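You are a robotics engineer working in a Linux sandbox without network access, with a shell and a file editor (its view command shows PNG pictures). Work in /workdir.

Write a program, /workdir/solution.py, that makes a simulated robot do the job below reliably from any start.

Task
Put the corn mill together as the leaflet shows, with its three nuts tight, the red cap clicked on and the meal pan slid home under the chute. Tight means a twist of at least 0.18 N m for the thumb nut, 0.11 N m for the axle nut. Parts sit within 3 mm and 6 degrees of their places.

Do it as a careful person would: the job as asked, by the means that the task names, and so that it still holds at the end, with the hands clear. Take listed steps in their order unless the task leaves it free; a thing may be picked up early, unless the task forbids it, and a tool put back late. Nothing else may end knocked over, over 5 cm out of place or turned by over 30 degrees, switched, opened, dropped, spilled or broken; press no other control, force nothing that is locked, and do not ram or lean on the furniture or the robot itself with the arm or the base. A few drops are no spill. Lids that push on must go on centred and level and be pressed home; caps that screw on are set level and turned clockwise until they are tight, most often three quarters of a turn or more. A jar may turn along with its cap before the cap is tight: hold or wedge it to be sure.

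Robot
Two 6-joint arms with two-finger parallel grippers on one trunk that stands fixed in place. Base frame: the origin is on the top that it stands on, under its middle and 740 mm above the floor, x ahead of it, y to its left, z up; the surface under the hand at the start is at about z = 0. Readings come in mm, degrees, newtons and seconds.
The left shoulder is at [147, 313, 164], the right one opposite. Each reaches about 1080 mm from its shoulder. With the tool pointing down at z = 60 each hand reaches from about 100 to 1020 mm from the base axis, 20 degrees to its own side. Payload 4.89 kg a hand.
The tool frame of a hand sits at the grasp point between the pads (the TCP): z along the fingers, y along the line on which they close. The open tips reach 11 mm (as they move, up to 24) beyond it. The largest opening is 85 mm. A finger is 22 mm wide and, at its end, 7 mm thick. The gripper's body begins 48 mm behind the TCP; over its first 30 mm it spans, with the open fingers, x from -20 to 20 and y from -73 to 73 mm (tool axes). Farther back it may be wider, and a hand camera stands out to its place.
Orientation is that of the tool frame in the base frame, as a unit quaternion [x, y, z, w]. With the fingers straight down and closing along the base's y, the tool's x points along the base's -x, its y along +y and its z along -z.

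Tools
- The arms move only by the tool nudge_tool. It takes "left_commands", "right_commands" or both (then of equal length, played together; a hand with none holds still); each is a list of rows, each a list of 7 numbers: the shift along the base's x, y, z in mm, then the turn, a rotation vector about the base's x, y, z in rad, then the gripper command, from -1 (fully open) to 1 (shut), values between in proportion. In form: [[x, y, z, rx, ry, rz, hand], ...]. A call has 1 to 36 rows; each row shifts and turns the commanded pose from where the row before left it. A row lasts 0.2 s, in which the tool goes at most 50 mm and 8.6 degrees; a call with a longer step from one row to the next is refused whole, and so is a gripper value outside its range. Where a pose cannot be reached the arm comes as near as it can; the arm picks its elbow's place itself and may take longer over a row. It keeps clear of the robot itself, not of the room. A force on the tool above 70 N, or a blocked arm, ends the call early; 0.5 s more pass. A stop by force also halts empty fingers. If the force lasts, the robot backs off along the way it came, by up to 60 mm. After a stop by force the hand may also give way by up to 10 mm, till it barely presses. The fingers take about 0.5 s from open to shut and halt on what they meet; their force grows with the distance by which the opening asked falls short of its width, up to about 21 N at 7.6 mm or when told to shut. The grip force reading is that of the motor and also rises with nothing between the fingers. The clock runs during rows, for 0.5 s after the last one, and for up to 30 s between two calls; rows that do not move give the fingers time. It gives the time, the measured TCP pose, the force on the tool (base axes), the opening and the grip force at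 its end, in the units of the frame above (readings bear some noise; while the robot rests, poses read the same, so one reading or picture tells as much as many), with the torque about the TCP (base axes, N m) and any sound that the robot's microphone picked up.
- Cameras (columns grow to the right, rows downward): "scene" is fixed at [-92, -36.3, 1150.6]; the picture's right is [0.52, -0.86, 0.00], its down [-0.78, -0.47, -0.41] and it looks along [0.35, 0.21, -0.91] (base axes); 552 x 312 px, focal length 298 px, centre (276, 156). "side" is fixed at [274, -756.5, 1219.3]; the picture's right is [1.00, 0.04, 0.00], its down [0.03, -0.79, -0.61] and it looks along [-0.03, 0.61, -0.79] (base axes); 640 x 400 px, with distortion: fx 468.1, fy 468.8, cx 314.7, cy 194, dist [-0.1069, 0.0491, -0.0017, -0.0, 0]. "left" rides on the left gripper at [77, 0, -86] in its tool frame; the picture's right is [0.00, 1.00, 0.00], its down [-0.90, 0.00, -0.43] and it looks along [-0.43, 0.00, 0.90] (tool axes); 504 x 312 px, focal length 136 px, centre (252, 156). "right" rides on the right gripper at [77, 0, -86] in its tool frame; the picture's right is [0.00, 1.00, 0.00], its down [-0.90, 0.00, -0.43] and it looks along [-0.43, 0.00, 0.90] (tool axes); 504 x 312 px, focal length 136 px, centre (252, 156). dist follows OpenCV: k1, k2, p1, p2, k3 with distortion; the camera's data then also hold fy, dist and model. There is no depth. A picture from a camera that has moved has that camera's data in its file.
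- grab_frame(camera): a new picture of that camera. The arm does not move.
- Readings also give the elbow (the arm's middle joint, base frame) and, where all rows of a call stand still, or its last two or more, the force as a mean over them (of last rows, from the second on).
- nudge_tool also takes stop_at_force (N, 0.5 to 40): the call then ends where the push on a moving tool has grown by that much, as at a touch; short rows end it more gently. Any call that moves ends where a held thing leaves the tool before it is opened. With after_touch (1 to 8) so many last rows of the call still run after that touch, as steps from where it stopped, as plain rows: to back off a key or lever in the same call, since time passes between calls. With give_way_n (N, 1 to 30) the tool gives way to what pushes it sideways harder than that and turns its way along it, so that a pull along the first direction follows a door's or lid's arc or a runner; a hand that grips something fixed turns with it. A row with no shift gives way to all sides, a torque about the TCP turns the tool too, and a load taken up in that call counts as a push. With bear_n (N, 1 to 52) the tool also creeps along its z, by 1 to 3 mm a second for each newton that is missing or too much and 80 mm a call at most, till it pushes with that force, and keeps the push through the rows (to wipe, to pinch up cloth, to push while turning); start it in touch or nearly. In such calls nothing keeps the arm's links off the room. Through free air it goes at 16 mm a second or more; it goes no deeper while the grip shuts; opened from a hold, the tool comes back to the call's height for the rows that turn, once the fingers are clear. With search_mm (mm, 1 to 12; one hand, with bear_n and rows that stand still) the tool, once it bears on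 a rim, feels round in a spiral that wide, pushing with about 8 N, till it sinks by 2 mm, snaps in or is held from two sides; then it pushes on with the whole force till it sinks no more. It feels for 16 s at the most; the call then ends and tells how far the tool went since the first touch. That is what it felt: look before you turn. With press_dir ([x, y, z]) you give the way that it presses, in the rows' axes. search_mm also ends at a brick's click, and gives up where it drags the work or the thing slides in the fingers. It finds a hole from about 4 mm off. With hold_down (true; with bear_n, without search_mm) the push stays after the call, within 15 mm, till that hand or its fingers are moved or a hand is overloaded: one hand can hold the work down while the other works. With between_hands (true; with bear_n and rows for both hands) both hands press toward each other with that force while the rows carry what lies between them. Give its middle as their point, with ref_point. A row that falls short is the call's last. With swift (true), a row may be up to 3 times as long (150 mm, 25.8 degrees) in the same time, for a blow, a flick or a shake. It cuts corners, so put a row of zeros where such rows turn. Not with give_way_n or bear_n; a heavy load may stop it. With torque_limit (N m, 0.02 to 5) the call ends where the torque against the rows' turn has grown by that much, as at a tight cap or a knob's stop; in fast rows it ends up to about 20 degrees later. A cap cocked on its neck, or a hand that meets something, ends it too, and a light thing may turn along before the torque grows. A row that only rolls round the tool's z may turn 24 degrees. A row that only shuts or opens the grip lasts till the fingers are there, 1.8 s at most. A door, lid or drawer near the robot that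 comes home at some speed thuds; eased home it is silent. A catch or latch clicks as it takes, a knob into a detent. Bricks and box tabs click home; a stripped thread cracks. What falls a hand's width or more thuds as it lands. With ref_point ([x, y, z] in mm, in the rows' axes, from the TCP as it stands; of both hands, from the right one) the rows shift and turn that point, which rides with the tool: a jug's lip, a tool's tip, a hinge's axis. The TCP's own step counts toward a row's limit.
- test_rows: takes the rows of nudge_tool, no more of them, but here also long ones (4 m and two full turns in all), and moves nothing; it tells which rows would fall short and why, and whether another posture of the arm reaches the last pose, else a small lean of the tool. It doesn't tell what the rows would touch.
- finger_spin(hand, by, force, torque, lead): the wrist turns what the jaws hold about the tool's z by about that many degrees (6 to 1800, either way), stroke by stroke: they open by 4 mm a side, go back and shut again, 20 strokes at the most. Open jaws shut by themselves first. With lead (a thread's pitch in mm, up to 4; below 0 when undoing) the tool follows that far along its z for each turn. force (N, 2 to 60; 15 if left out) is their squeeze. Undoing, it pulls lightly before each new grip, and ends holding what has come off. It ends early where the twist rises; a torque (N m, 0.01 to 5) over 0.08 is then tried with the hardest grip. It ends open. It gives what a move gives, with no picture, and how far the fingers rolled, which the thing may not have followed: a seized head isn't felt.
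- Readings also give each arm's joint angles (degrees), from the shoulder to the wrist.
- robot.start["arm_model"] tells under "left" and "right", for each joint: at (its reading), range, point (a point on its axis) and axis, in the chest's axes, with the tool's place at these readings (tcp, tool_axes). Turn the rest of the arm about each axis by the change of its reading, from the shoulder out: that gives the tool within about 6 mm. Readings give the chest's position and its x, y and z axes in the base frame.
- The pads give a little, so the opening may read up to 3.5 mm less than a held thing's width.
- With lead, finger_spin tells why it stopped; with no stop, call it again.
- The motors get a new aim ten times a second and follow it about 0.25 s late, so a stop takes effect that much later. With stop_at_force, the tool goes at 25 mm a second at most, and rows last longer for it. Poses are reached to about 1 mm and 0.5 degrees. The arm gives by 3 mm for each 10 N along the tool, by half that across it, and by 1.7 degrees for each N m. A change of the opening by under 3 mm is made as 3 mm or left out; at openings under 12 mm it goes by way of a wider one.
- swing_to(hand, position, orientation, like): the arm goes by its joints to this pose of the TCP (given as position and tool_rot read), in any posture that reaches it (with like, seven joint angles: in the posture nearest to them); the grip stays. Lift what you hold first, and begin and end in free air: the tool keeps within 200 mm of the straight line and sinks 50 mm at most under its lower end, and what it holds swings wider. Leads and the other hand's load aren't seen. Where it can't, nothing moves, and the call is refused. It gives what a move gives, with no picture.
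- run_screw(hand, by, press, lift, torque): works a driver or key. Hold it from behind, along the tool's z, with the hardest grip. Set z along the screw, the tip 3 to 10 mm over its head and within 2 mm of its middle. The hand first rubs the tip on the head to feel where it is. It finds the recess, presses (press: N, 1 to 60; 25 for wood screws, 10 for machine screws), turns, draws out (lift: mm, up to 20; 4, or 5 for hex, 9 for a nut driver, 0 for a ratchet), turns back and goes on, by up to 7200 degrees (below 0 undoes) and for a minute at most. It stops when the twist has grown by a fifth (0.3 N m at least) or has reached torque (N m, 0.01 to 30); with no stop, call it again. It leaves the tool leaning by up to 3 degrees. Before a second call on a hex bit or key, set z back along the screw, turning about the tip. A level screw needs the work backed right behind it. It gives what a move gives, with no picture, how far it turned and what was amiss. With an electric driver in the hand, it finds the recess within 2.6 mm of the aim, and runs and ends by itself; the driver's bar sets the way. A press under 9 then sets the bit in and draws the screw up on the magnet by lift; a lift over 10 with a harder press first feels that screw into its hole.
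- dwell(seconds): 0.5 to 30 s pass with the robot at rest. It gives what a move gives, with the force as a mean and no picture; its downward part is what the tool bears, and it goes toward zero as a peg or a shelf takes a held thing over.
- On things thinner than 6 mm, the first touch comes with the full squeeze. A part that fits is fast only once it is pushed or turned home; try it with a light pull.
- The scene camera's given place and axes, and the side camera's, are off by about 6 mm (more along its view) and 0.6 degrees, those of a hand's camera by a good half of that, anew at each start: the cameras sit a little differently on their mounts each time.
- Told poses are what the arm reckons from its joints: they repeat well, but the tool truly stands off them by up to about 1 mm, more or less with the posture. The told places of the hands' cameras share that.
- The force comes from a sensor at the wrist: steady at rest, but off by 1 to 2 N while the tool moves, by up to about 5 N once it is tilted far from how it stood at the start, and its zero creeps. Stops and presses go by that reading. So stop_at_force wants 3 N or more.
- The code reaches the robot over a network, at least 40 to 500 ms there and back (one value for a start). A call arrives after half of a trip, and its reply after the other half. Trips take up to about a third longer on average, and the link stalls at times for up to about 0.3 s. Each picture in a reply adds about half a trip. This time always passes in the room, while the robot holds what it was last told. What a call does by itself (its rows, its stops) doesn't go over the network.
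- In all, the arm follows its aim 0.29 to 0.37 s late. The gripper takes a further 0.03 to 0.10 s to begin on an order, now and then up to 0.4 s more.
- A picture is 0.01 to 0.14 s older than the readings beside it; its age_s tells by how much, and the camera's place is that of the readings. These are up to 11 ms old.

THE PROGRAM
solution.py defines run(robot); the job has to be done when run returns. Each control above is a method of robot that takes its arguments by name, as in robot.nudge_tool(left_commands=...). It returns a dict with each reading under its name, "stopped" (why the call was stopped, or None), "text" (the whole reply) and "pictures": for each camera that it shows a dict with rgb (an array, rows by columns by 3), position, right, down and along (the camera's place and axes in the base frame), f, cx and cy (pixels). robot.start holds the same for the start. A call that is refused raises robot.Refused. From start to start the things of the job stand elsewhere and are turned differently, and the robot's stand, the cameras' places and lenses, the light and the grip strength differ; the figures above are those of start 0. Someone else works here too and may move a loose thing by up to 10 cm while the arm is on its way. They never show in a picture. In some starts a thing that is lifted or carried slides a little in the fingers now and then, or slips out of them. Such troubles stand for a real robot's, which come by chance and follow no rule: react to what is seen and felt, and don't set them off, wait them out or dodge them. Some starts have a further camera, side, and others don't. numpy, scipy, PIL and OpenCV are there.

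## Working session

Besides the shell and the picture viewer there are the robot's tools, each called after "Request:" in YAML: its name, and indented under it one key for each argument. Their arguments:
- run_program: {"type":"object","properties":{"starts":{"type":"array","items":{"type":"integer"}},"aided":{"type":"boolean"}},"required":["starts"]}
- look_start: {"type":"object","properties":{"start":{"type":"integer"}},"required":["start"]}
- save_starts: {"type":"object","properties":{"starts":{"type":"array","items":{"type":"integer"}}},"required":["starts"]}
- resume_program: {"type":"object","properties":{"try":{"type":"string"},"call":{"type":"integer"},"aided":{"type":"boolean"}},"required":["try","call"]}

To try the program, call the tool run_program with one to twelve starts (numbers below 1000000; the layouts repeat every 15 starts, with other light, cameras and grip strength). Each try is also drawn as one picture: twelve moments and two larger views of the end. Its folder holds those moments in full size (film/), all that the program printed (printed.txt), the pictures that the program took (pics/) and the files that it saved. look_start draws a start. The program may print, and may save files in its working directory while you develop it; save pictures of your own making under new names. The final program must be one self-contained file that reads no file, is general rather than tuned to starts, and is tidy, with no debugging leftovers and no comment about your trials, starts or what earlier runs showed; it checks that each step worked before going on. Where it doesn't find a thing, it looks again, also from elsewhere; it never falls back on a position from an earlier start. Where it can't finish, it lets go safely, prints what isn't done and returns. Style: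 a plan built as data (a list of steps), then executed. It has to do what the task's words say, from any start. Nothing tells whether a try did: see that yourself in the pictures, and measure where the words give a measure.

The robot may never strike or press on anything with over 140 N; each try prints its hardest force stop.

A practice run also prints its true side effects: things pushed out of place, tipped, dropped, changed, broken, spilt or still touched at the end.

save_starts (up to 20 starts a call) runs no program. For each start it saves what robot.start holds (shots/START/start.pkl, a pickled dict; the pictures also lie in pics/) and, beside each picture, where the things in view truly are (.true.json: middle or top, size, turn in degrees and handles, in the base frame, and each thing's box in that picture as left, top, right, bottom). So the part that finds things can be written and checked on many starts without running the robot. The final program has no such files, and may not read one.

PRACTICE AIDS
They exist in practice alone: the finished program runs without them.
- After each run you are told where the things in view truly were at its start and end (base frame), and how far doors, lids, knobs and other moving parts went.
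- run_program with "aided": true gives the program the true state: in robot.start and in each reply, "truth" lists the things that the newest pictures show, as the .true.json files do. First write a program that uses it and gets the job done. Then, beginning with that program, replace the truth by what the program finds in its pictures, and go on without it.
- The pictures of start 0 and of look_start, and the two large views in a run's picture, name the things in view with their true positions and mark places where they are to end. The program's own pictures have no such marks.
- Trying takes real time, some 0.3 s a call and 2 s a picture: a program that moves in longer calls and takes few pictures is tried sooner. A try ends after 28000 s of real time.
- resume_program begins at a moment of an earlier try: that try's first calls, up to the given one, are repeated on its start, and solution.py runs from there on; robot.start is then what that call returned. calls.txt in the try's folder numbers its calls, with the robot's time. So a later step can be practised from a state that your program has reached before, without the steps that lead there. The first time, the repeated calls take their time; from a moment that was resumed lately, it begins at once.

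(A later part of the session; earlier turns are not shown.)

```bash
cd /workdir; cat src/30_arm.py src/32_grasp.py
```

```text
# ---------------------------------------------------------------- the robot's shape

SIDES = {"left": 1, "right": -1}
OTHER = {"left": "right", "right": "left"}
JOINT_LOW = np.array([-165, -90, 8, -60, 12, -170])
JOINT_HIGH = np.array([165, 105, 160, 268, 165, 170])
UPPER_ARM, FOREARM, ARM_OFFSET, WRIST_LINK, TOOL_LENGTH = 425, 392, 134, 100, 242
FULL_OPENING, PAD_HALF_WIDTH = 85.0, 11.0
CAMERA_AT = np.array([77.0, 0, -86])
STAND = [drum(55, 0, 45), block(-115, 55, -22, 22, 45, 105)]
POLE = np.array([-15.0, 0, 100]), np.array([-220.0, 0, 800])
LINK_MARGIN, HAND_MARGIN, STAND_MARGIN = 28.0, 20.0, 10.0


def tip_reach(opening):
    """How far the finger tips lie beyond the TCP."""
    return np.sqrt(57.5 ** 2 - (opening / 2 - 5.5) ** 2) - 33


def hand_balls(opening):
    """The gripper as balls (x, y, z, radius) in the tool frame; the pads come first."""
    tip, half = tip_reach(opening), opening / 2
    signs = list(itertools.product((1, -1), repeat=2))
    balls = [(5 * i, j * (half + 6.3), tip - z, 6.3) for i, j in signs for z in (6.3, 15, 24, 33)]
    links = (((half + 21, tip - 48), (55 + 0.06 * opening, -62 - 0.22 * opening), 10, 9.5),
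             ((half + 8, tip - 44), (14, -78), 11, 8))
    for start, end, x, radius in links:
        balls += [(i * x, j * y, z, radius) for i, j in signs for y, z in np.linspace(start, end, 4)]
    balls += [(0, y, z, 19) for y, z in ((-10, -65), (10, -65), (-22, -82), (22, -82), (-45, -82), (45, -82))]
    balls += [(24 * np.cos(a), 24 * np.sin(a), -105, 15) for a in np.arange(8) * np.pi / 4]
    balls += [(-40, j * 8, -96 + i * 8, 14) for i, j in signs]
    balls += [(82 + i * 9, j * 9, -95 - i * 4, 15) for i, j in signs]
    return np.array(balls + [(52, 0, -110, 10), (0, 0, -135, 39)], float)


PAD_BALLS = 16


def skeleton(side, joints):
    """The points and axes of an arm for rows of joint angles, and its tool poses."""
    j1, j2, j3, j4, j5, j6 = np.radians(np.atleast_2d(joints)).T[..., None]
    sign, zero = SIDES[side], np.zeros_like(j1)
    ahead = np.hstack([np.cos(j1), -sign * np.sin(j1), zero])
    inward = np.hstack([-np.sin(j1), -sign * np.cos(j1), zero])

    def leaning(angle):
        return np.sin(angle) * ahead + np.cos(angle) * UP

    base = np.array([60.0, 420 * sign, 164]) + zero
    elbow = base + 7 * inward + UPPER_ARM * leaning(j2)
    wrist1 = elbow + FOREARM * leaning(j2 + j3)
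    wrist2 = wrist1 + (ARM_OFFSET - 7) * inward
    link = leaning(j2 + j3 - j4 + np.pi / 2)
    wrist3 = wrist2 + WRIST_LINK * link
    z = np.cos(j5) * inward + np.sin(j5) * leaning(j2 + j3 - j4 + np.pi)
    x = -np.cos(j6) * link + sign * np.sin(j6) * np.cross(z, link)
    tool = np.tile(np.eye(4), (len(z), 1, 1))
    tool[:, :3] = np.stack([x, np.cross(z, x), z, wrist3 + TOOL_LENGTH * z], -1)
    return dict(base=base, inward=inward, upper=leaning(j2), elbow=elbow, wrist1=wrist1,
                wrist2=wrist2, wrist3=wrist3, link=link, z=z, tool=tool)


def joints_for(side, tools):
    """The elbow-up joint angles for tool poses; NaN where there are none in range."""
    tools = np.asarray(tools).reshape(-1, 4, 4)
    sign, x, z = SIDES[side], tools[:, :3, 0], tools[:, :3, 2]
    wrist = tools[:, :3, 3] - TOOL_LENGTH * z - [60, 420 * sign, 164]
    with np.errstate(invalid="ignore"):
        heading = np.arctan2(wrist[:, 1], wrist[:, 0]) + sign * np.arcsin(ARM_OFFSET / length(wrist[:, :2]))
        ahead = np.stack([np.cos(heading), np.sin(heading), 0 * heading], -1)
        inward = sign * np.cross(ahead, UP)
        link = unit(sign * np.cross(inward, z))
        wrist = wrist - WRIST_LINK * link
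        out, up = (wrist * ahead).sum(1), wrist[:, 2]
        j3 = np.arccos((out ** 2 + up ** 2 - UPPER_ARM ** 2 - FOREARM ** 2) / (2 * UPPER_ARM * FOREARM))
        j2 = np.arctan2(out, up) - np.arctan2(FOREARM * np.sin(j3), UPPER_ARM + FOREARM * np.cos(j3))
        j4 = j2 + j3 + np.pi / 2 - np.arctan2((link * ahead).sum(1), link[:, 2])
        j5 = np.arccos((z * inward).sum(1))
        j6 = np.arctan2(sign * (np.cross(z, link) * x).sum(1), -(link * x).sum(1))
        joints = np.degrees(np.stack([-sign * heading, j2, j3, j4, j5, j6], -1))
        joints[~((joints > JOINT_LOW) & (joints < JOINT_HIGH)).all(1)] = np.nan
    return joints


def limbs(bones):
    """An arm's links as capsules (start, end, radius): those at its shoulder, then the outer ones."""
    base, inward, elbow = bones["base"], bones["inward"], bones["elbow"]
    shoulder, w1, w2, w3 = base + 138 * inward, bones["wrist1"], bones["wrist2"], bones["wrist3"]
    inner = [(base - 164 * UP, base + 10 * UP, 60), (base - 190 * UP, base - 150 * UP, 76),
             (base, base + 150 * inward, 60), (shoulder, shoulder + 60 * bones["upper"], 58),
             (shoulder, shoulder + UPPER_ARM * bones["upper"], 50)]
    outer = [(elbow + 15 * inward, elbow + 140 * inward, 57), (elbow, w1, 40), (w1 - 15 * inward, w2, 40),
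             (w2 - 20 * bones["link"], w3, 40), (w3 - 20 * bones["z"], w3 + 97 * bones["z"], 40)]
    return inner, outer


def balls_along(capsules):
    """Capsules as rows of balls, one row for each posture."""
    rows = []
    for a, b, radius in capsules:
        count = int(length(b - a).max() / (0.8 * radius)) + 2
        centres = np.linspace(a, b, count, axis=1)
        rows.append(np.concatenate([centres, np.full_like(centres[..., :1], radius)], -1))
    return np.concatenate(rows, 1)


def balls_at(tools, balls):
    """Balls given in the tool frame, for each tool pose."""
    centres = np.einsum("nij,kj->nki", tools[:, :3, :3], balls[:, :3]) + tools[:, None, :3, 3]
    return np.concatenate([centres, np.broadcast_to(balls[:, 3:], centres[..., :1].shape)], -1)


def whole_arm(side, joints):
    """One posture of an arm with its hand, as capsules."""
    bones = skeleton(side, joints)
    hand = [((0, -40, -60), (0, 40, -60), 40), ((0, -45, -10), (0, 45, -10), 30), ((-30, 0, -100), (80, 0, -95), 28)]
    hand = [(carry(bones["tool"][0], a), carry(bones["tool"][0], b), radius) for a, b, radius in hand]
    inner, outer = limbs(bones)
    return [(a[0], b[0], radius) for a, b, radius in inner + outer] + hand


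# ---------------------------------------------------------------- keeping clear

ROOM = np.array([[-420, -860], [790, 860]])
JOINT_COST = np.array([1, 1, 1, 0.5, 0.5, 0.3])
TRAVEL_HEIGHT = 150.0


@dataclass
class Space:
    """What one arm has to keep clear of: the table, the things on it and the robot itself."""
    side: str
    things: list
    other_joints: np.ndarray

    def clearance(self, joints, opening, load=None):
        """The room to spare for each posture, negative where it collides; load is balls in the tool frame."""
        spare = np.full(len(joints), -np.inf)
        valid = np.isfinite(joints).all(1)
        if not valid.any():
            return spare
        bones = skeleton(self.side, joints[valid])
        inner, outer = limbs(bones)
        own = hand_balls(opening) if load is None else np.vstack([hand_balls(opening), load])
        hand = balls_at(bones["tool"], own)
        front = np.concatenate([hand, balls_along(outer[2:])], 1)
        shoulder = balls_along(inner[2:])
        balls = np.concatenate([front, balls_along(outer[:2]), shoulder], 1)
        centres, radii = balls[..., :3], balls[..., 3]
        is_hand = np.arange(balls.shape[1]) < len(own)
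        kept = radii + np.where(is_hand, HAND_MARGIN, LINK_MARGIN)
        body = [off_segment(group[..., :3], a[:, None], b[:, None]) - kept[:, :group.shape[1]] - radius
                for group, capsules in ((front, inner), (hand, outer[:2])) for a, b, radius in capsules]
        body += [off_segment(centres, a, b) - kept - radius
                 for a, b, radius in whole_arm(OTHER[self.side], self.other_joints) + [(*POLE, 25)]]
        body.append(depth_off(STAND, centres) - radii - STAND_MARGIN)
        least = np.min([room.min(1) for room in body], 0)
        least = np.where(least < 0, least, 2 * least + 4)
        walls = np.minimum(centres[..., :2] - ROOM[0], ROOM[1] - centres[..., :2]).min(-1) - radii
        least = np.minimum(least, np.minimum(walls.min(1), (centres[..., 2] - radii)[:, PAD_BALLS:].min(1) - 4))
        is_shoulder = np.arange(balls.shape[1]) >= balls.shape[1] - shoulder.shape[1]
        kept = radii + np.where(is_hand | is_shoulder, 0, 8)
        for thing in self.things:
            local = carry(inverse(thing.pose), centres)
            near = length(local) < thing.kind.extent + radii + 60
            room = np.full(radii.shape, 50.0)
            room[near] = depth_off(thing.kind.solids, local[near]) - kept[near] - thing.doubt
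            least = np.minimum(least, np.where(is_shoulder & (room > 0), 50, room).min(1))
        spare[valid] = least
        return spare

    def room_at(self, tools, opening, load=None):
        return self.clearance(joints_for(self.side, tools), opening, load)

    def sweep(self, start, goal):
        """Joint angles from start to goal, in steps that a row can make."""
        tools = skeleton(self.side, np.linspace(start, goal, 25))["tool"]
        shift = length(np.diff(tools[:, :3, 3], axis=0)).max() / 42
        turn = max(np.degrees(length(turn_between(a, b))) for a, b in zip(tools, tools[1:])) / 7.5
        return np.linspace(start, goal, int(24 * max(shift, turn)) + 2)

    def route(self, start, goal, opening, load=None, berth=20.0):
        """Tool poses of a free path between two postures, by way of others if need be; None if there is none."""
        ends = self.clearance(np.array([start, goal]), opening, load)
        if ends[1] < 0:
            return None
        floor = min(skeleton(self.side, [start, goal])["tool"][:, 2, 3].min(), TRAVEL_HEIGHT) - 5
        known = {}

        def leg(i, j):
            if (i, j) not in known:
                steps = self.sweep(stops[i], stops[j])
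                fine = np.linspace(stops[i], stops[j], 2 * len(steps) - 1)
                tools = skeleton(self.side, fine)["tool"]
                away = length(tools[:, None, :3, 3] - end_points)
                wanted = np.minimum(ends - 2 + berth / 130 * away, berth).min(1)
                free = tools[:, 2, 3].min() > floor and (self.clearance(fine, opening, load) > wanted).all()
                known[i, j] = steps[1:] if free else None
            return known[i, j]

        end_tools = skeleton(self.side, [start, goal])["tool"]
        end_points = end_tools[:, :3, 3]
        stops = [start, goal]
        for end, tool in zip((start, goal), end_tools):
            for rise in (40, 100, 180):
                stops += [joints_for(self.side, raised(tool, rise))[0], joints_for(self.side, tool @ pose((0, 0, -rise)))[0]]
            for (out, z), share in itertools.product(((280, 380), (400, 200), (400, 330), (560, 330)), (0, 0.5)):
                stop = posture(self.side, 0, out, z)
                stop[[0, 5]] = (end + share * (start + goal - 2 * end))[[0, 5]]
                stops.append(stop)
        usable = 2 + np.flatnonzero(self.clearance(np.array(stops[2:]), opening, load) > 5)
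        chains = [(0, *via, 1) for count in range(3) for via in itertools.permutations(usable, count)]
        chains.sort(key=lambda chain: sum(length((stops[i] - stops[j]) * JOINT_COST) + 5 for i, j in zip(chain, chain[1:])))
        for chain in chains:
            pairs = list(zip(chain, chain[1:]))
            if all(leg(*pair) is not None for pair in pairs[:1] + pairs[:0:-1]):
                return skeleton(self.side, np.vstack([leg(*pair) for pair in pairs]))["tool"]
        return self.route(start, goal, opening, load, 5.0) if berth > 5 else None


def posture(side, heading, out, z):
    """The joint angles with the tool down, that far out along a heading (positive outward) and that high."""
    sign = SIDES[side]
    joints = joints_for(side, pose((60 + out, (420 - ARM_OFFSET) * sign, z), 0, 180))[0]
    joints[0] = -heading
    return joints


def robot_balls(side, joints, other_joints, opening):
    """What of the robot may stand in one hand camera's picture, as balls."""
    balls = [[(0, 0, 20, 52), (20, 0, 75, 42), (-40, 0, 75, 42), (-90, 0, 75, 42)]]
    balls.append(balls_along([(POLE[0][None], POLE[1][None], 25)])[0])
    balls.append(balls_along([(a[None], b[None], radius) for a, b, radius in whole_arm(OTHER[side], other_joints)])[0])
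    bones, fingers = skeleton(side, joints), hand_balls(opening)
    inner, outer = limbs(bones)
    balls += [balls_along(inner[:1] + inner[2:] + outer[:2])[0], balls_at(bones["tool"], fingers[fingers[:, 2] > -90])[0]]
    return np.vstack(balls)


# ---------------------------------------------------------------- choosing a grasp

FINGER_ROOM = 7.0
TILTS = (0, -10, 10, -20, 20, -30, 30, -40, 40)
PARKS = ((45, 400), (10, 400), (90, 280), (160, 280))


def parked(side, heading=45, out=400):
    return posture(side, heading, out, 380)


def grasps(kind, tilt=0.0):
    """Tool poses in a part's frame, the hand leaning by tilt about the line on which it closes."""
    hold, side, slope = kind.hold, 1 if tilt >= 0 else -1, np.radians(abs(tilt))
    tool = pose(pitch=180 + tilt)
    lowest = carry(tool, (-side * PAD_HALF_WIDTH, 0, tip_reach(hold.width)))
    overhang = min(PAD_HALF_WIDTH * np.cos(slope), min(kind.height / 3, 5) / max(np.tan(slope), 1e-6))
    tool = shifted(tool, (side * overhang, 0, hold.low) - lowest)
    return np.array([pose((x, 0, 0), yaw) @ tool for x, yaw in hold.spots])


def open_width(kind):
    return kind.hold.width + 2 * FINGER_ROOM


def alike(kind, frame):
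    """The poses in which a part looks as it does in this one."""
    return np.array([frame @ pose(yaw=yaw) for yaw in np.arange(0, 360, kind.period or 15)])


def room_along(space, tools, shifts, opening):
    """The least room over the shifts, for an array of tool poses."""
    single, where = np.unique(tools.reshape(-1, 16).round(3) + 0.0, axis=0, return_inverse=True)
    single, room = single.reshape(-1, 4, 4), np.full(len(single), np.inf)
    for by in shifts:
        free = room > 0
        room[free] = np.minimum(room[free], space.room_at(shifted(single[free], by), opening))
    return room[where.ravel()].reshape(tools.shape[:-2])


def rises(top):
    return [(0, 0, z) for z in np.linspace(0, top, int(top / 35) + 2)]


@dataclass
class Carry:
    """A way to move a part: by which arm, with the other in which posture, by which grasp and to where."""
    side: str
    park: np.ndarray
    grasp: np.ndarray
    goal: np.ndarray
    worth: float


def plan_carry(thing, things, joints, goals, shifts, tilt=0.0):
    """The best way to take a part to one of the goals, which it nears by the shifts; None if there is none."""
    kind, best = thing.kind, None
    choices = grasps(kind, tilt)
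    for side in SIDES:
        for heading, out in PARKS:
            park = parked(OTHER[side], heading, out)
            space = Space(side, [other for other in things if other is not thing], park)
            at_part = room_along(space, thing.pose @ choices, rises(70), open_width(kind))
            usable = at_part > 0
            if not usable.any():
                continue
            at_goal = room_along(space, goals[:, None] @ choices[usable], shifts, open_width(kind))
            start = joints_for(side, thing.pose @ choices[usable])
            end = joints_for(side, goals[:, None] @ choices[usable]).reshape(*at_goal.shape, 6)
            effort = (length((start - joints[side]) * JOINT_COST) + length((end - start) * JOINT_COST)
                      + length((park - joints[OTHER[side]]) * JOINT_COST) + 3 * np.maximum(start[:, 1] - 30, 0))
            worth = np.minimum(at_part[usable], 10) + np.minimum(at_goal, 10) / 2 - effort / 100
            worth = np.where(at_goal > 0, worth, -np.inf)
            goal, grasp = np.unravel_index(worth.argmax(), worth.shape)
            if worth.max() > (best.worth if best else -np.inf):
                best = Carry(side, park, choices[usable][grasp], goals[goal], worth.max())
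            if at_part.max() > 10 and at_goal.max() > 0:
                break
    return best
```

```bash
cd /workdir; cat src/35_vision.py src/40_robot.py
```

```text
# ---------------------------------------------------------------- pictures

class View:
    """A hand camera's picture with its colours balanced on the wood."""

    def __init__(self, picture, camera, robot_balls):
        self.camera, self.told = camera, pose(picture["position"])
        self.told[:3, :3] = Rotation.from_matrix(np.array([picture[axis] for axis in ("right", "down", "along")]).T).as_matrix()
        self.lens = np.array([[picture["f"], 0, picture["cx"] - 0.5], [0, picture["f"], picture["cy"] - 0.5], [0, 0, 1]])
        rgb = np.asarray(picture["rgb"], np.float32)
        red, green, blue = np.moveaxis(rgb, -1, 0)
        wood = (red > 1.03 * green) & (red < 1.4 * green) & (green > 1.12 * blue) & (green < 2 * blue) & (green > 60)
        level = np.median(rgb[wood], 0) if wood.sum() > 500 else np.array([185, 155, 110])
        self.image = cv2.GaussianBlur((rgb / level).astype(np.float32), (0, 0), 0.5)
        height, width = red.shape
        columns, rows = np.meshgrid(np.arange(1.5, width, 4), np.arange(1.5, height, 4))
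        rays = unit(np.stack([columns, rows, 1 + 0 * rows], -1) @ inverse(self.lens).T @ self.frame[:3, :3].T)
        centres = robot_balls[:, :3] - self.eye
        covered = (rays @ centres.T > np.sqrt(np.maximum((centres ** 2).sum(1) - robot_balls[:, 3] ** 2, 0))).any(-1)
        self.steepness = cv2.resize(np.maximum(-rays[..., 2], 0).astype(np.float32), (width, height))
        self.clear = cv2.resize((~covered).astype(np.uint8), (width, height), interpolation=cv2.INTER_NEAREST)
        self.clear[[0, 1, -2, -1]] = self.clear[:, [0, 1, -2, -1]] = 0

    @property
    def frame(self):
        return self.told @ self.camera.correction

    @property
    def eye(self):
        return self.frame[:3, 3]

    def project(self, points):
        rays = carry(inverse(self.frame), points) @ self.lens.T
        return rays[..., :2] / np.maximum(rays[..., 2:], 1.0)

    def shows(self, points):
        pixels = np.clip(self.project(points) + 0.5, 0, np.array(self.clear.shape[::-1]) - 1).astype(int)
        return self.clear[pixels[..., 1], pixels[..., 0]] > 0

    def colours(self, pixels):
        return cv2.remap(self.image, pixels.astype(np.float32), None, cv2.INTER_CUBIC, borderMode=cv2.BORDER_REPLICATE)


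@dataclass
class Camera:
    """How a hand camera really sits, relative to where it is told to be."""
    correction: np.ndarray = field(default_factory=pose)


def hidden(points, eye, things):
    """Which points lie behind one of the things."""
    behind = np.zeros(len(points), bool)
    for thing in things:
        if off_segment(thing.pose[:3, 3], points.mean(0), eye) < thing.kind.extent + np.ptp(points, axis=0).max():
            steps = points[:, None] + unit(eye - points)[:, None] * np.geomspace(4, 200, 28)[:, None]
            behind |= (depth_off(thing.kind.solids, carry(inverse(thing.pose), steps)) < -0.7).any(1)
    return behind


# ---------------------------------------------------------------- fitting a shape to its edges

class EdgeSight:
    """The edge points of a thing that one view shows, and where it shows them."""

    def __init__(self, view, thing, others=()):
        edges, points = thing.kind.edges, carry(thing.pose, thing.kind.edges[:, :3])
        facing = (unit(view.eye - points) * (edges[:, 3:5] @ thing.pose[:3, :2].T)).sum(1)
        showing = view.shows(points) & ((edges[:, 6] == ALL_ROUND) | (edges[:, 6] * (facing - 0.05) > 0))
        if showing.any():
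            showing[showing] = ~hidden(points[showing], view.eye, [thing, *others])
        self.view, self.edges, self.share = view, edges[showing], showing.mean()

    def measure(self, frame, reach):
        """The points, how far (px) the picture's edge lies outside each, its contrast, and px per mm of a point's shift."""
        view, points = self.view, carry(frame, self.edges[:, :3])
        normals = self.edges[:, 3:5] @ frame[:3, :2].T
        pixels = view.project(points)
        slopes = (view.project(points[:, None] + 0.01 * np.eye(3)) - pixels[:, None]) / 0.01
        along = unit(np.einsum("nk,nkj->nj", np.cross(frame[:3, 2], normals), slopes))
        across = along[:, ::-1] * [1, -1]
        across *= np.sign(np.einsum("nk,nkj,nj->n", normals, slopes, across))[:, None]
        offsets = np.arange(-reach - 1, reach + 1.01, 0.25)
        profile = np.einsum("nsc,nc->ns", view.colours(pixels[:, None] + offsets[:, None] * across[:, None]),
                            TINTS[self.edges[:, 5].astype(int)])
        drop, offsets = profile[:, :-6] - profile[:, 6:], offsets[3:-3]
        peaked = (drop[:, 1:-1] >= drop[:, :-2]) & (drop[:, 1:-1] > drop[:, 2:])
        best = 1 + np.argmax(peaked * drop[:, 1:-1] * np.exp(-0.5 * (offsets[1:-1] / reach) ** 2), 1)
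        before, peak, after = (drop[np.arange(len(best)), best + k] for k in (-1, 0, 1))
        offset = offsets[best] + np.clip(0.125 * (after - before) / np.maximum(2 * peak - before - after, 1e-6), -0.25, 0.25)
        contrast = np.clip((peak - 0.06) / 0.3, 0, 1) * peaked[np.arange(len(best)), best - 1]
        return points, offset, contrast, np.einsum("nkj,nj->nk", slopes, across)


def sensitivity(frame, points, gains):
    """Pixels per mm and per degree, for shifts and turns of points about a frame's own axes."""
    gains = gains @ frame[:3, :3]
    return np.hstack([gains, np.radians(np.cross(carry(inverse(frame), points), gains))])


def fit(thing, views, freedom, others=(), reach=3.0, pivot=None, camera=None):
    """The thing moved onto its edges in the views, with how well it then matches.

    freedom gives the likely shifts and turns along the axes of the pivot frame (its own by default).
    With a camera, that camera's correction is fitted along with it.
    """
    pivot = thing.pose if pivot is None else pivot
    spread = np.array([*freedom, *(CAMERA_FREEDOM if camera else ())], float) + 1e-3
    change, placed = np.zeros(len(spread)), thing
    if camera:
        change[6:] = [*camera.correction[:3, 3], *np.degrees(turn_between(pose(), camera.correction))]
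    for turn, width in enumerate((reach, reach, (reach + 1.25) / 2, 1.5, 1.25, 1.25)):
        if turn in (0, 3):
            sights = [sight for sight in (EdgeSight(view, placed, others) for view in views) if len(sight.edges)]
            if not sights:
                return replace(thing, match=0.0)
        normal, pull, agreement = np.diag(spread ** -2), -change / spread ** 2, []
        for sight in sights:
            points, offset, contrast, gains = sight.measure(placed.pose, round(width * 4) / 4)
            rows = sensitivity(pivot, points, gains)
            if camera:
                rows = np.hstack([rows, -sensitivity(sight.view.frame, points, gains)])
            weight = contrast / (1 + (offset / (0.35 * width)) ** 2) ** 2 * EDGE_TRUST / max(len(points), 30)
            normal, pull = normal + rows.T @ (rows * weight[:, None]), pull + rows.T @ (weight * offset)
            agreement.append(contrast * np.exp(-(offset / 0.7) ** 2))
        change += np.linalg.solve(normal, pull)
        placed = replace(thing, pose=pivot @ small_pose(change) @ inverse(pivot) @ thing.pose)
        if camera:
            camera.correction = small_pose(change[6:])
    agreement = np.concatenate(agreement)
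    one_view = np.where(thing.kind.edges[:, 6] == ALL_ROUND, 1, 0.5).sum()
    return replace(placed, match=agreement.sum() / max(len(agreement), one_view))


EDGE_TRUST = 200.0
CAMERA_FREEDOM = (3, 3, 5, 0.35, 0.35, 0.35)


def standing(kind, shift=8.0, turn=8.0, rise=0.0):
    """The freedom of a thing that stands level."""
    return shift, shift, rise, 0, 0, turn if kind.period else 0


# ---------------------------------------------------------------- finding things on the table

TABLE = np.array([[-60.0, -720], [700, 720]])
FOUND = 0.3
FEET = [drum(76, 0, 100, (60, 420)), drum(76, 0, 100, (60, -420)), *STAND]


class Map:
    """The views laid over one another on level planes, on a grid of the table."""

    def __init__(self, views, cell, blockers=(), area=TABLE):
        self.views, self.cell, self.layers, self.corner = views, cell, {}, area[0]
        self.size = tuple(np.ceil((area[1] - area[0]) / cell).astype(int))
        self.weights = []
        for view in views:
            clear = view.clear.copy()
            for corners in (corners for thing in blockers for corners in outlines(thing)):
                cv2.fillConvexPoly(clear, cv2.convexHull(np.clip(view.project(corners), -3e3, 3e3).astype(np.int32)), 0)
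            self.weights.append(clear * view.steepness ** 8 * np.float32(300 / max(view.eye[2], 200)) ** 2)
        columns, rows = np.meshgrid(*map(np.arange, self.size))
        ground = np.dstack([self.corner[0] + cell * columns, self.corner[1] + cell * rows, 5 + 0 * rows])
        self.free = depth_off(FEET, ground) > 12
        for thing in blockers:
            self.free &= depth_off(thing.kind.solids[:1], carry(inverse(thing.pose), ground)) > 6

    def layer(self, z, tint):
        """How much of the tint the views agree on at that height, and where it is seen at all."""
        if (z, tint) not in self.layers:
            total = np.zeros((*self.size[::-1], 2), np.float32)
            grid = np.array([[self.cell, 0, self.corner[0]], [0, self.cell, self.corner[1]], [0, 0, z], [0, 0, 1]])
            for view, weight in zip(self.views, self.weights):
                to_pixels = view.lens @ inverse(view.frame)[:3] @ grid
                amount = np.clip(view.image @ TINTS[tint] - min(TINTS[tint].sum(), 0), 0, 2 if tint >= DARK else 1)
                total += cv2.warpPerspective(np.dstack([amount * weight, weight]).astype(np.float32), to_pixels, self.size,
                                             flags=cv2.INTER_LINEAR | cv2.WARP_INVERSE_MAP)
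            seen = total[..., 1] > 0.01
            self.layers[z, tint] = np.where(seen, total[..., 0] / (total[..., 1] + 1e-9), 0), seen
        return self.layers[z, tint]

    def candidates(self, kind, count):
        """The poses at which the kind's edges fit best."""
        edges = kind.edges[kind.edges[:, 6] != NEAR_SIDE]
        span = length(edges[:, :2]).max()
        inset, half = np.clip(span / 25, 2.6, 6), int(span / self.cell) + 5
        best, best_yaw = np.full(self.size[::-1], -1.0), np.zeros(self.size[::-1])
        for yaw in np.arange(0, kind.period or 1, min(np.degrees(1.6 * inset / span), 15)):
            turned, scores = pose(yaw=yaw)[:2, :2].T, []
            for z, tint in np.unique(edges[:, [2, 5]], axis=0):
                group = edges[(edges[:, 2] == z) & (edges[:, 5] == tint)]
                amount, seen = self.layer(z, int(tint))
                score = 0
                for way, unseen in ((1, 0), (-1, 1)):
                    kernel = np.zeros((2 * half + 1,) * 2, np.float32)
                    cells = np.round((group[:, :2] - way * inset * group[:, 3:5]) @ turned / self.cell).astype(int) + half
                    np.add.at(kernel, (cells[:, 1], cells[:, 0]), way / len(group))
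                    score = score + cv2.filter2D(amount + np.float32(unseen * 0.3) * ~seen, -1, kernel, borderType=cv2.BORDER_REPLICATE)
                scores.append(np.clip(score, 0, 1) ** (len(group) / len(edges)) if span < 60 else score * len(group) / len(edges))
            score = np.prod(scores, 0) if span < 60 else np.sum(scores, 0)
            best_yaw[score > best] = yaw
            best = np.maximum(best, score)
        best[~self.free] = -1
        found = []
        for _ in range(count):
            row, column = np.unravel_index(best.argmax(), best.shape)
            at = self.corner + self.cell * np.array([column, row])
            found.append(Thing(kind, pose((*at, 0), best_yaw[row, column]), best[row, column]))
            cv2.circle(best, (int(column), int(row)), int(max(span, 20) / self.cell), -1, -1)
        return found


def outlines(thing):
    """For each of a thing's solids, points whose hull encloses it."""
    ring = np.stack([np.cos(np.arange(12) * np.pi / 6), np.sin(np.arange(12) * np.pi / 6)], -1)
    for x, y, half_x, half_y, r0, r1, z0, z1 in thing.kind.solids:
        rims = [np.c_[(x, y) + np.sign(ring.round(3)) * (half_x, half_y) + (r + 2) * ring, np.full(12, z)] for r, z in ((r0, z0), (r1, z1))]
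        yield carry(thing.pose, np.vstack(rims))


def best_views(thing, views, count, others=()):
    """The views that show a thing largest and most from above."""
    middle, points = carry(thing.pose, (0, 0, thing.kind.height)), carry(thing.pose, thing.kind.edges[::5, :3])
    worth = [(view.shows(points) & ~hidden(points, view.eye, others)).mean() * unit(view.eye - middle)[2] ** 2
             / length(view.eye - middle) for view in views]
    return [views[k] for k in np.argsort(worth)[::-1][:count] if worth[k] > 0.3 * max(worth)]


def crowd(a, b):
    """Whether two things would have to share room."""
    if gap(a.pose, b.pose) > a.kind.radius + b.kind.radius:
        return False
    small, large = sorted((a, b), key=lambda thing: thing.kind.radius)
    ground = small.kind.balls[small.kind.balls[:, 2] < 5, :3] * [1, 1, 0.6]
    return depth_off(large.kind.solids, carry(inverse(large.pose) @ small.pose, ground)).min() < 1


def spot_parts(views, wanted, known, area=TABLE):
    """The best matches for a list of kinds, in the room that the known things leave."""
    table, guesses = Map(views, 2.0, known, area), []
    for kind in dict.fromkeys(wanted):
        for guess in table.candidates(kind, kind.count + (2 if kind.radius > 40 else 6)):
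            if guess.match > 0.05:
                guesses.append(fit(guess, best_views(guess, views, 4, known), standing(kind), known, reach=2))
    found, wanted = [], list(wanted)
    for guess in sorted(guesses, key=lambda guess: -guess.match - 0.1 * (guess.kind.radius > 40)):
        if guess.match > FOUND and guess.kind in wanted and not any(crowd(guess, thing) for thing in [*found, *known]):
            found.append(replace(guess, doubt=1.0))
            wanted.remove(guess.kind)
    return found


# ---------------------------------------------------------------- driving an arm

ROWS_A_CALL = 36


class Arm:
    """One arm with its hand: what it reads and its basic moves."""

    def __init__(self, robot, side, readings):
        self.robot, self.side, self.readings = robot, side, readings
        self.opening, self.aim, self.load = self.width, self.pose, None

    @property
    def pose(self):
        frame = pose(self.readings[f"{self.side}_position"])
        frame[:3, :3] = Rotation.from_quat(self.readings[f"{self.side}_tool_rot"]).as_matrix()
        return frame

    @property
    def joints(self):
        return np.array(self.readings[f"{self.side}_joint angles"], float)[[0, 1, 3, 4, 5, 6]]

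    @property
    def width(self):
        return self.readings[f"{self.side}_gripper_width"]

    @property
    def force(self):
        return np.array(self.readings[f"{self.side}_contact_force"], float)

    @property
    def twist(self):
        return self.readings[f"{self.side}_torque"][2]

    @property
    def roll_room(self):
        """How far the wrist can still turn clockwise and anticlockwise."""
        roll = SIDES[self.side] * self.joints[5]
        return JOINT_HIGH[5] + roll, JOINT_HIGH[5] - roll

    def call(self, control, **arguments):
        try:
            reply = getattr(self.robot, control)(**arguments)
        except self.robot.Refused as refusal:
            raise Setback(f"{control} was refused: {refusal}") from refusal
        self.readings.update(reply)
        return reply

    def commands(self, start, poses):
        hand = float(np.clip(1 - 2 * self.opening / FULL_OPENING, -1, 1))
        rows = [[*(b[:3, 3] - a[:3, 3]), *turn_between(a, b), hand] for a, b in zip([start, *poses], poses)]
        return np.array(rows).tolist()

    def follow(self, poses, **options):
        """Runs through the poses, a row each, and returns why it stopped early, if it did."""
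        rows, stopped = self.commands(self.aim, poses), None
        while rows and not stopped:
            stopped = self.call("nudge_tool", **{f"{self.side}_commands": rows[:ROWS_A_CALL]}, **options)["stopped"]
            rows = rows[ROWS_A_CALL:]
        self.aim = self.pose if stopped or {"bear_n", "give_way_n"} & set(options) else poses[-1]
        return stopped

    def move(self, goal, step=40.0, **options):
        return self.follow(line(self.aim, goal, step), **options)

    def stay(self, rows=1, **options):
        return self.follow([self.aim] * rows, **options)

    def open_to(self, opening):
        self.opening = opening
        return self.stay()

    def align(self, goal, within=0.3):
        """Comes down on a pose from the same side each time, which takes up the play in the joints."""
        outward = unit((goal[:3, 3] - [60, 420 * SIDES[self.side], 0]) * [1, 1, 0])
        above = shifted(goal, 2 * np.cross(UP, outward) + 3 * UP)
        for _ in range(3):
            stopped = self.follow([*line(self.aim, above, 25), above, goal])
            self.aim = self.pose
            if stopped or gap(self.pose, goal) < within:
                break
        return stopped
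```

```bash
cd /workdir; cat src/50_cell.py src/60_carry.py
```

```text
# ---------------------------------------------------------------- the work place

# Camera places (x, y on the arm's own side, z), with the hand's yaw and tilt, for looking over the table.
SURVEY = [(400, 130, 300, 0, 0), (170, 150, 300, 0, 10), (250, 350, 300, 0, 20), (430, 420, 300, 0, 0), (230, 580, 300, 0, 25)]
FURTHER = [(100, 620, 300, 60, 20), (400, 600, 300, 0, 0), (560, 330, 340, 180, 0), (330, 250, 280, 90, 0), (120, 220, 280, 0, 25),
           (200, 20, 300, 0, 10), (400, 0, 320, 180, 0)]
# Tool places (x, z) and yaws over the mill, for calibrating a camera.
CALIBRATION = [(0, 215, 0), (0, 215, 90), (0, 215, 180), (0, 215, 270), (100, 140, 0), (-100, 140, 180)]
MOVED_BY = 150.0


def camera_over(at, yaw, tilt):
    """The tool pose that puts the hand's camera at a point."""
    tool = pose(yaw=yaw, pitch=180 + tilt)
    return shifted(tool, np.array(at) - carry(tool, CAMERA_AT))


@dataclass
class Load:
    """A part in the fingers, with its pose in the tool frame."""
    kind: Kind
    pose: np.ndarray

    @property
    def balls(self):
        return np.c_[carry(self.pose, self.kind.balls[:, :3]), self.kind.balls[:, 3]]


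class Cell:
    """The robot and what it knows of the things round it."""

    def __init__(self, robot):
        self.robot, self.readings = robot, dict(robot.start)
        self.arms = {side: Arm(robot, side, self.readings) for side in SIDES}
        self.cameras = {side: Camera() for side in SIDES}
        self.mill = self.leaflet = None
        self.mill_for, self.loose, self.fitted, self.table_points = {}, [], [], []

    @property
    def fixed(self):
        return [thing for thing in (self.mill, self.leaflet, *self.fitted) if thing]

    @property
    def things(self):
        return self.fixed + self.loose

    @property
    def joints(self):
        return {side: arm.joints for side, arm in self.arms.items()}

    @property
    def unfitted(self):
        return [kind for kind in PARTS for _ in range(kind.count - sum(thing.kind is kind for thing in self.fitted))]

    def others(self, thing):
        return [other for other in self.things if other is not thing]

    def space(self, side, without=None):
        return Space(side, self.others(without), self.arms[OTHER[side]].joints)

    def view(self, side, picture):
        arm = self.arms[side]
        return View(picture, self.cameras[side], robot_balls(side, arm.joints, self.arms[OTHER[side]].joints, arm.width))

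    def look(self, side):
        return self.view(side, self.robot.grab_frame(camera=side)["pictures"][side])

    def go(self, side, goal):
        """Takes an arm by a free path to a tool pose or to joint angles."""
        arm = self.arms[side]
        joints = joints_for(side, goal)[0] if np.ndim(goal) == 2 else goal
        if length(joints - arm.joints) < 1:
            return
        opening = arm.width if arm.load else max(arm.opening, arm.width)
        path = self.space(side).route(arm.joints, joints, opening, arm.load.balls if arm.load else None)
        if path is None:
            raise Setback(f"the {side} arm has no free path")
        stopped = arm.follow([*path, path[-1]])
        if stopped or length(arm.pose[:3, 3] - path[-1][:3, 3]) > 5:
            arm.aim = arm.pose
            raise Setback(f"the {side} arm did not arrive: {stopped}")

    def make_way(self, side, park=None):
        """Parks the other arm, so that this one can work."""
        other = OTHER[side]
        park = parked(other) if park is None else park
        try:
            self.go(other, park)
        except Setback:
            self.go(side, parked(side))
            self.go(other, park)

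    def look_from(self, side, tools):
        """Views from those of the tool poses that can be reached."""
        views = []
        for tool in tools:
            if self.space(side).room_at(tool, self.arms[side].opening)[0] > 8:
                try:
                    self.go(side, tool)
                    views.append(self.look(side))
                except Setback:
                    continue
        return views

    def look_over(self, side, places):
        sign = SIDES[side]
        return self.look_from(side, [camera_over((x, y * sign, z), yaw * sign, tilt) for x, y, z, yaw, tilt in places])

    def find_mill(self):
        """Finds the mill and the leaflet that stands behind it."""
        views = [self.view(side, self.robot.start["pictures"][side]) for side in SIDES]
        for side, y in (("left", 0), ("left", 250), ("right", 250), (None, None)):
            table = Map(views, 4.0)
            mill = table.candidates(MILL, 1)[0]
            leaflets = [found for found in table.candidates(LEAFLET, 8) if gap(found.pose, mill.pose) < 400]
            if mill.match > 0.24 and leaflets and leaflets[0].match > 0.5:
                self.mill, self.leaflet = replace(mill, doubt=8), replace(leaflets[0], doubt=10)
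                return
            if side:
                self.make_way(side)
                views += self.look_over(side, [(330, y, 470, 0, 0)])
        raise Stuck("the mill and its leaflet were not found")

    def calibrate(self, side):
        """Finds how the hand's camera sits and where the mill is for this arm; returns views of its side of the table."""
        self.make_way(side)
        tools = np.array([self.mill.pose @ pose((x, 0, z), yaw, 180) for x, z, yaw in CALIBRATION])
        near = self.look_from(side, tools[np.argsort(-np.nan_to_num(joints_for(side, tools)[:, 5]))])
        wide, mill = self.look_over(side, SURVEY), self.mill
        for views, reach in ((near, 5), (near + wide[:2], 2)):
            mill = fit(mill, views, standing(MILL, rise=0.7), reach=reach, camera=self.cameras[side])
        if len(near) < 3 or mill.match < 0.4:
            raise Stuck(f"the {side} camera could not be calibrated on the mill")
        self.mill_for[side], self.mill = mill.pose, replace(mill, doubt=0)
        return near + wide

    def prepare(self):
        """Calibrates both cameras and finds everything."""
        self.find_mill()
        views = [view for side in SIDES for view in self.calibrate(side)]
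        leaflet = fit(self.leaflet, best_views(self.leaflet, views, 5), standing(LEAFLET), reach=4)
        self.leaflet = replace(leaflet, doubt=3) if leaflet.match > 0.4 else self.leaflet
        self.survey(views)
        self.table_points = [thing.pose[:2, 3] for thing in self.things]

    def survey(self, views=()):
        """Finds the loose parts in the views, and looks from other places while any is missing."""
        views = list(views)
        rounds = [(side, places) for places in ((FURTHER,) if views else (SURVEY, FURTHER)) for side in SIDES]
        for side, places in [*rounds, (None, None)]:
            if len(views) > len(SURVEY):
                self.loose = spot_parts(views, self.unfitted, self.fixed)
                if len(self.loose) == len(self.unfitted):
                    return
            if side:
                self.make_way(side)
                views += self.look_over(side, places)

    def review(self, view, target):
        """Follows the loose parts in a view to where they are now; says whether the target is still in its place."""
        in_place = False
        for thing in sorted(self.loose, key=lambda thing: thing is not target):
            others = self.others(thing)
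            if thing is not target and (gap(thing.pose, target.pose) > 220 or EdgeSight(view, thing, others).share < 0.9):
                continue
            seen = fit(thing, [view], standing(thing.kind), others)
            if seen.match > FOUND:
                in_place |= thing is target
            else:
                area = thing.pose[:2, 3] + (MOVED_BY + thing.kind.radius) * np.array([[-1], [1]])
                found = spot_parts([view], [thing.kind], others, area)
                if not found and thing is target:
                    self.loose.remove(thing)
                    raise Setback(f"the {thing.kind.name} is no longer where it was")
                seen = found[0] if found else thing
            thing.pose = seen.pose
        return in_place


# ---------------------------------------------------------------- taking and setting down

CLEAR_HEIGHT = 150.0
TOUCH = 4.0


def holds(arm):
    return arm.load is not None and arm.load.kind.hold.width - 4.5 < arm.width < arm.load.kind.hold.width + 3


def held_pose(arm):
    return arm.pose @ arm.load.pose


def tool_for(arm, part_pose):
    return part_pose @ inverse(arm.load.pose)


def high_over(cell, side, tool, without=None, opening=None):
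    """The highest free pose straight over a tool pose, up to the height that clears every loose part."""
    space, high = cell.space(side, without), raised(tool, 40)
    for rise in np.linspace(40, max(CLEAR_HEIGHT - tool[2, 3], 70), 5):
        if space.room_at(raised(tool, rise), opening or cell.arms[side].opening)[0] > 0:
            high = raised(tool, rise)
    return high


def come_down(arm, goal, gently):
    """Goes down to a pose, feeling its way over the last stretch; returns whether it met something."""
    if arm.aim[2, 3] > goal[2, 3] + gently + 5 and arm.move(raised(goal, gently), 30):
        return True
    return bool(arm.move(goal, 5, stop_at_force=TOUCH + 1))


def pick(cell, thing, plan):
    """Grips a part and lifts it."""
    side, kind = plan.side, thing.kind
    arm = cell.arms[side]
    cell.make_way(side, plan.park)
    arm.opening = open_width(kind)
    cell.go(side, high_over(cell, side, thing.pose @ plan.grasp, thing))
    views = [cell.look(side)]
    if not cell.review(views[0], thing):
        raise Setback(f"the {kind.name} has been moved")
    grasp = thing.pose @ plan.grasp
    if room_along(cell.space(side, thing), grasp[None], rises(70), arm.opening)[0] < -2:
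        raise Setback(f"something is in the way of the {kind.name}")
    if come_down(arm, grasp, kind.height - kind.hold.low + 8):
        raise Setback(f"the fingers met something over the {kind.name}")
    views.append(cell.look(side))
    seen = fit(thing, views, standing(kind, rise=0.5), cell.others(thing))
    if kind in LOOKALIKE:
        tell_apart(cell, thing, seen, views)
    if seen.match < FOUND or gap(seen.pose, thing.pose) > FINGER_ROOM / 2:
        raise Setback(f"the {kind.name} is not between the fingers")
    arm.load = Load(kind, squared_up(inverse(arm.pose) @ seen.pose, plan.grasp, kind))
    cell.loose.remove(thing)
    arm.open_to(0)
    if not holds(arm):
        raise Setback(f"the {kind.name} was not gripped")
    stopped = arm.follow([*line(arm.aim, raised(arm.aim, 12), 6), *line(raised(arm.aim, 12), high_over(cell, side, arm.aim, None, arm.width), 30)])
    if stopped or not holds(arm):
        raise Setback(f"the {kind.name} did not come up with the hand")


def tell_apart(cell, thing, seen, views):
    """Swaps a part's name with its lookalike's if close views show that they were mixed up."""
    rival = fit(replace(thing, kind=LOOKALIKE[thing.kind]), views, standing(thing.kind, rise=0.5), cell.others(thing))
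    twins = [other for other in cell.loose if other.kind is rival.kind]
    if twins and rival.match > seen.match:
        min(twins, key=lambda other: other.match).kind = thing.kind
        thing.kind, thing.pose, thing.match = rival.kind, rival.pose, 1.0
        raise Setback(f"that is a {rival.kind.name}")


def squared_up(held, grasp, kind):
    """A part's pose in the tool frame once the closing pads have centred it, and turned it if it has flats."""
    if len(kind.hold.spots) < len(Hold.spots):
        along = (grasp @ held)[:3, 3] * [1, 1, 1]
        held = inverse(grasp) @ pose(along)
        pad = carry(held, (grasp[0, 3], 0, 0))
    else:
        pad = held[:3, 3]
    return shifted(held, (0, -pad[1], 0))


def let_go(cell, side):
    """Opens the fingers and draws them straight up."""
    arm = cell.arms[side]
    kind, arm.load = arm.load.kind, None
    arm.open_to(kind.hold.width + 10)
    withdraw(cell, side)


def withdraw(cell, side):
    """Raises the hand clear of whatever stands under it."""
    arm = cell.arms[side]
    arm.aim = arm.pose
    if gap(arm.aim, cell.mill.pose) < 130:
        top = max(thing.pose[2, 3] + thing.kind.height for thing in [cell.mill, *cell.fitted])
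        foot = held_pose(arm)[2, 3] if arm.load else arm.aim[2, 3] - tip_reach(arm.width)
        goal = raised(arm.aim, max(top + 12 - foot, 0))
    else:
        goal = high_over(cell, side, arm.aim, None, arm.width) if arm.aim[2, 3] < CLEAR_HEIGHT - 30 else arm.aim
    if goal[2, 3] > arm.aim[2, 3] + 1:
        arm.follow([*line(arm.aim, raised(arm.aim, 1), 6), *line(raised(arm.aim, 1), goal, 25), goal])


def set_down(cell, side, goal):
    """Stands the held part on the table."""
    arm = cell.arms[side]
    kind = arm.load.kind
    cell.go(side, high_over(cell, side, tool_for(arm, goal), None, arm.width))
    measure_load(cell, side)
    tool = tool_for(arm, goal)
    come_down(arm, raised(tool, 6), 20)
    arm.move(raised(tool, -1), 2, stop_at_force=TOUCH)
    if not holds(arm) or held_pose(arm)[2, 3] > 8:
        raise Setback(f"the {kind.name} did not reach the table")
    let_go(cell, side)
    cell.loose.append(Thing(kind, goal))


def free_spots(cell, thing):
    """Poses on the table, between the things that stood on it, with the most room round the part first."""
    hull = cv2.convexHull(np.array(cell.table_points, np.float32))
    places = [(x, y, 0) for x in range(150, 500, 20) for y in range(-400, 401, 20) if cv2.pointPolygonTest(hull, (x, y), True) > 25]
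    spots = np.array([pose(at, yaw) for at in places for yaw in (range(0, 180, 45) if thing.kind.radius > 45 else [0])])
    ground = balls_at(spots, thing.kind.balls[thing.kind.balls[:, 2] < 5])[..., :3]
    room = depth_off(FEET, ground).min(1) - 60
    for other in cell.others(thing):
        room = np.minimum(room, depth_off(other.kind.solids, carry(inverse(other.pose), ground)).min(1))
    worth = np.minimum(room, 60) - length(spots[:, :2, 3] - thing.pose[:2, 3]) / 40
    chosen = []
    for spot in spots[np.argsort(-worth)][:(room > 22).sum()]:
        if len(chosen) < 12 and all(gap(spot, other) > 45 for other in chosen):
            chosen.append(spot)
    return chosen


def turns_of(kind, spot):
    """The ways round in which a part can stand at a spot."""
    return np.array([spot @ pose(yaw=yaw) for yaw in range(0, 360, 180 if kind.radius > 45 else 30)])


def measure_load(cell, side):
    """Looks at the held part, which may have slid or swung between the pads; returns the view."""
    arm = cell.arms[side]
    view, kind = cell.look(side), arm.load.kind
    pads = arm.pose @ pose((0, 0, tip_reach(kind.hold.width) - 4))
    swing = 3.0 if kind.radius > 40 else 0.5
    seen = fit(Thing(kind, held_pose(arm)), [view], (0.3, 0.2, 2.5, 0, swing, 0.3), reach=5, pivot=pads)
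    if not holds(arm) or seen.match < 0.15:
        raise Setback(f"the {kind.name} does not sit in the fingers as it did")
    arm.load.pose = inverse(arm.pose) @ seen.pose
    return view


def stage(cell, thing, suits=lambda moved: True):
    """Moves a part to a free spot that suits, with the hand leaning if need be; says whether it found a way."""
    spots = [spot for spot in free_spots(cell, thing) if suits(replace(thing, pose=spot))]
    for tilt in TILTS if spots else ():
        goals = np.vstack([turns_of(thing.kind, spot) for spot in spots[:4]])
        plan = plan_carry(thing, cell.things, cell.joints, goals, rises(70), tilt)
        if plan:
            pick(cell, thing, plan)
            set_down(cell, plan.side, plan.goal)
            return True
    return False


def put_back(cell, side):
    """Stands the held part on any free spot that the hand can reach as it holds it."""
    arm = cell.arms[side]
    thing = Thing(arm.load.kind, held_pose(arm))
    for spot in free_spots(cell, thing):
        goals = turns_of(thing.kind, spot)
        room = room_along(cell.space(side), tool_for(arm, goals), rises(70), open_width(thing.kind))
        if room.max() > 3:
            return set_down(cell, side, goals[room.argmax()])
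    raise Stuck(f"there is no room to put the {thing.kind.name} down")
```

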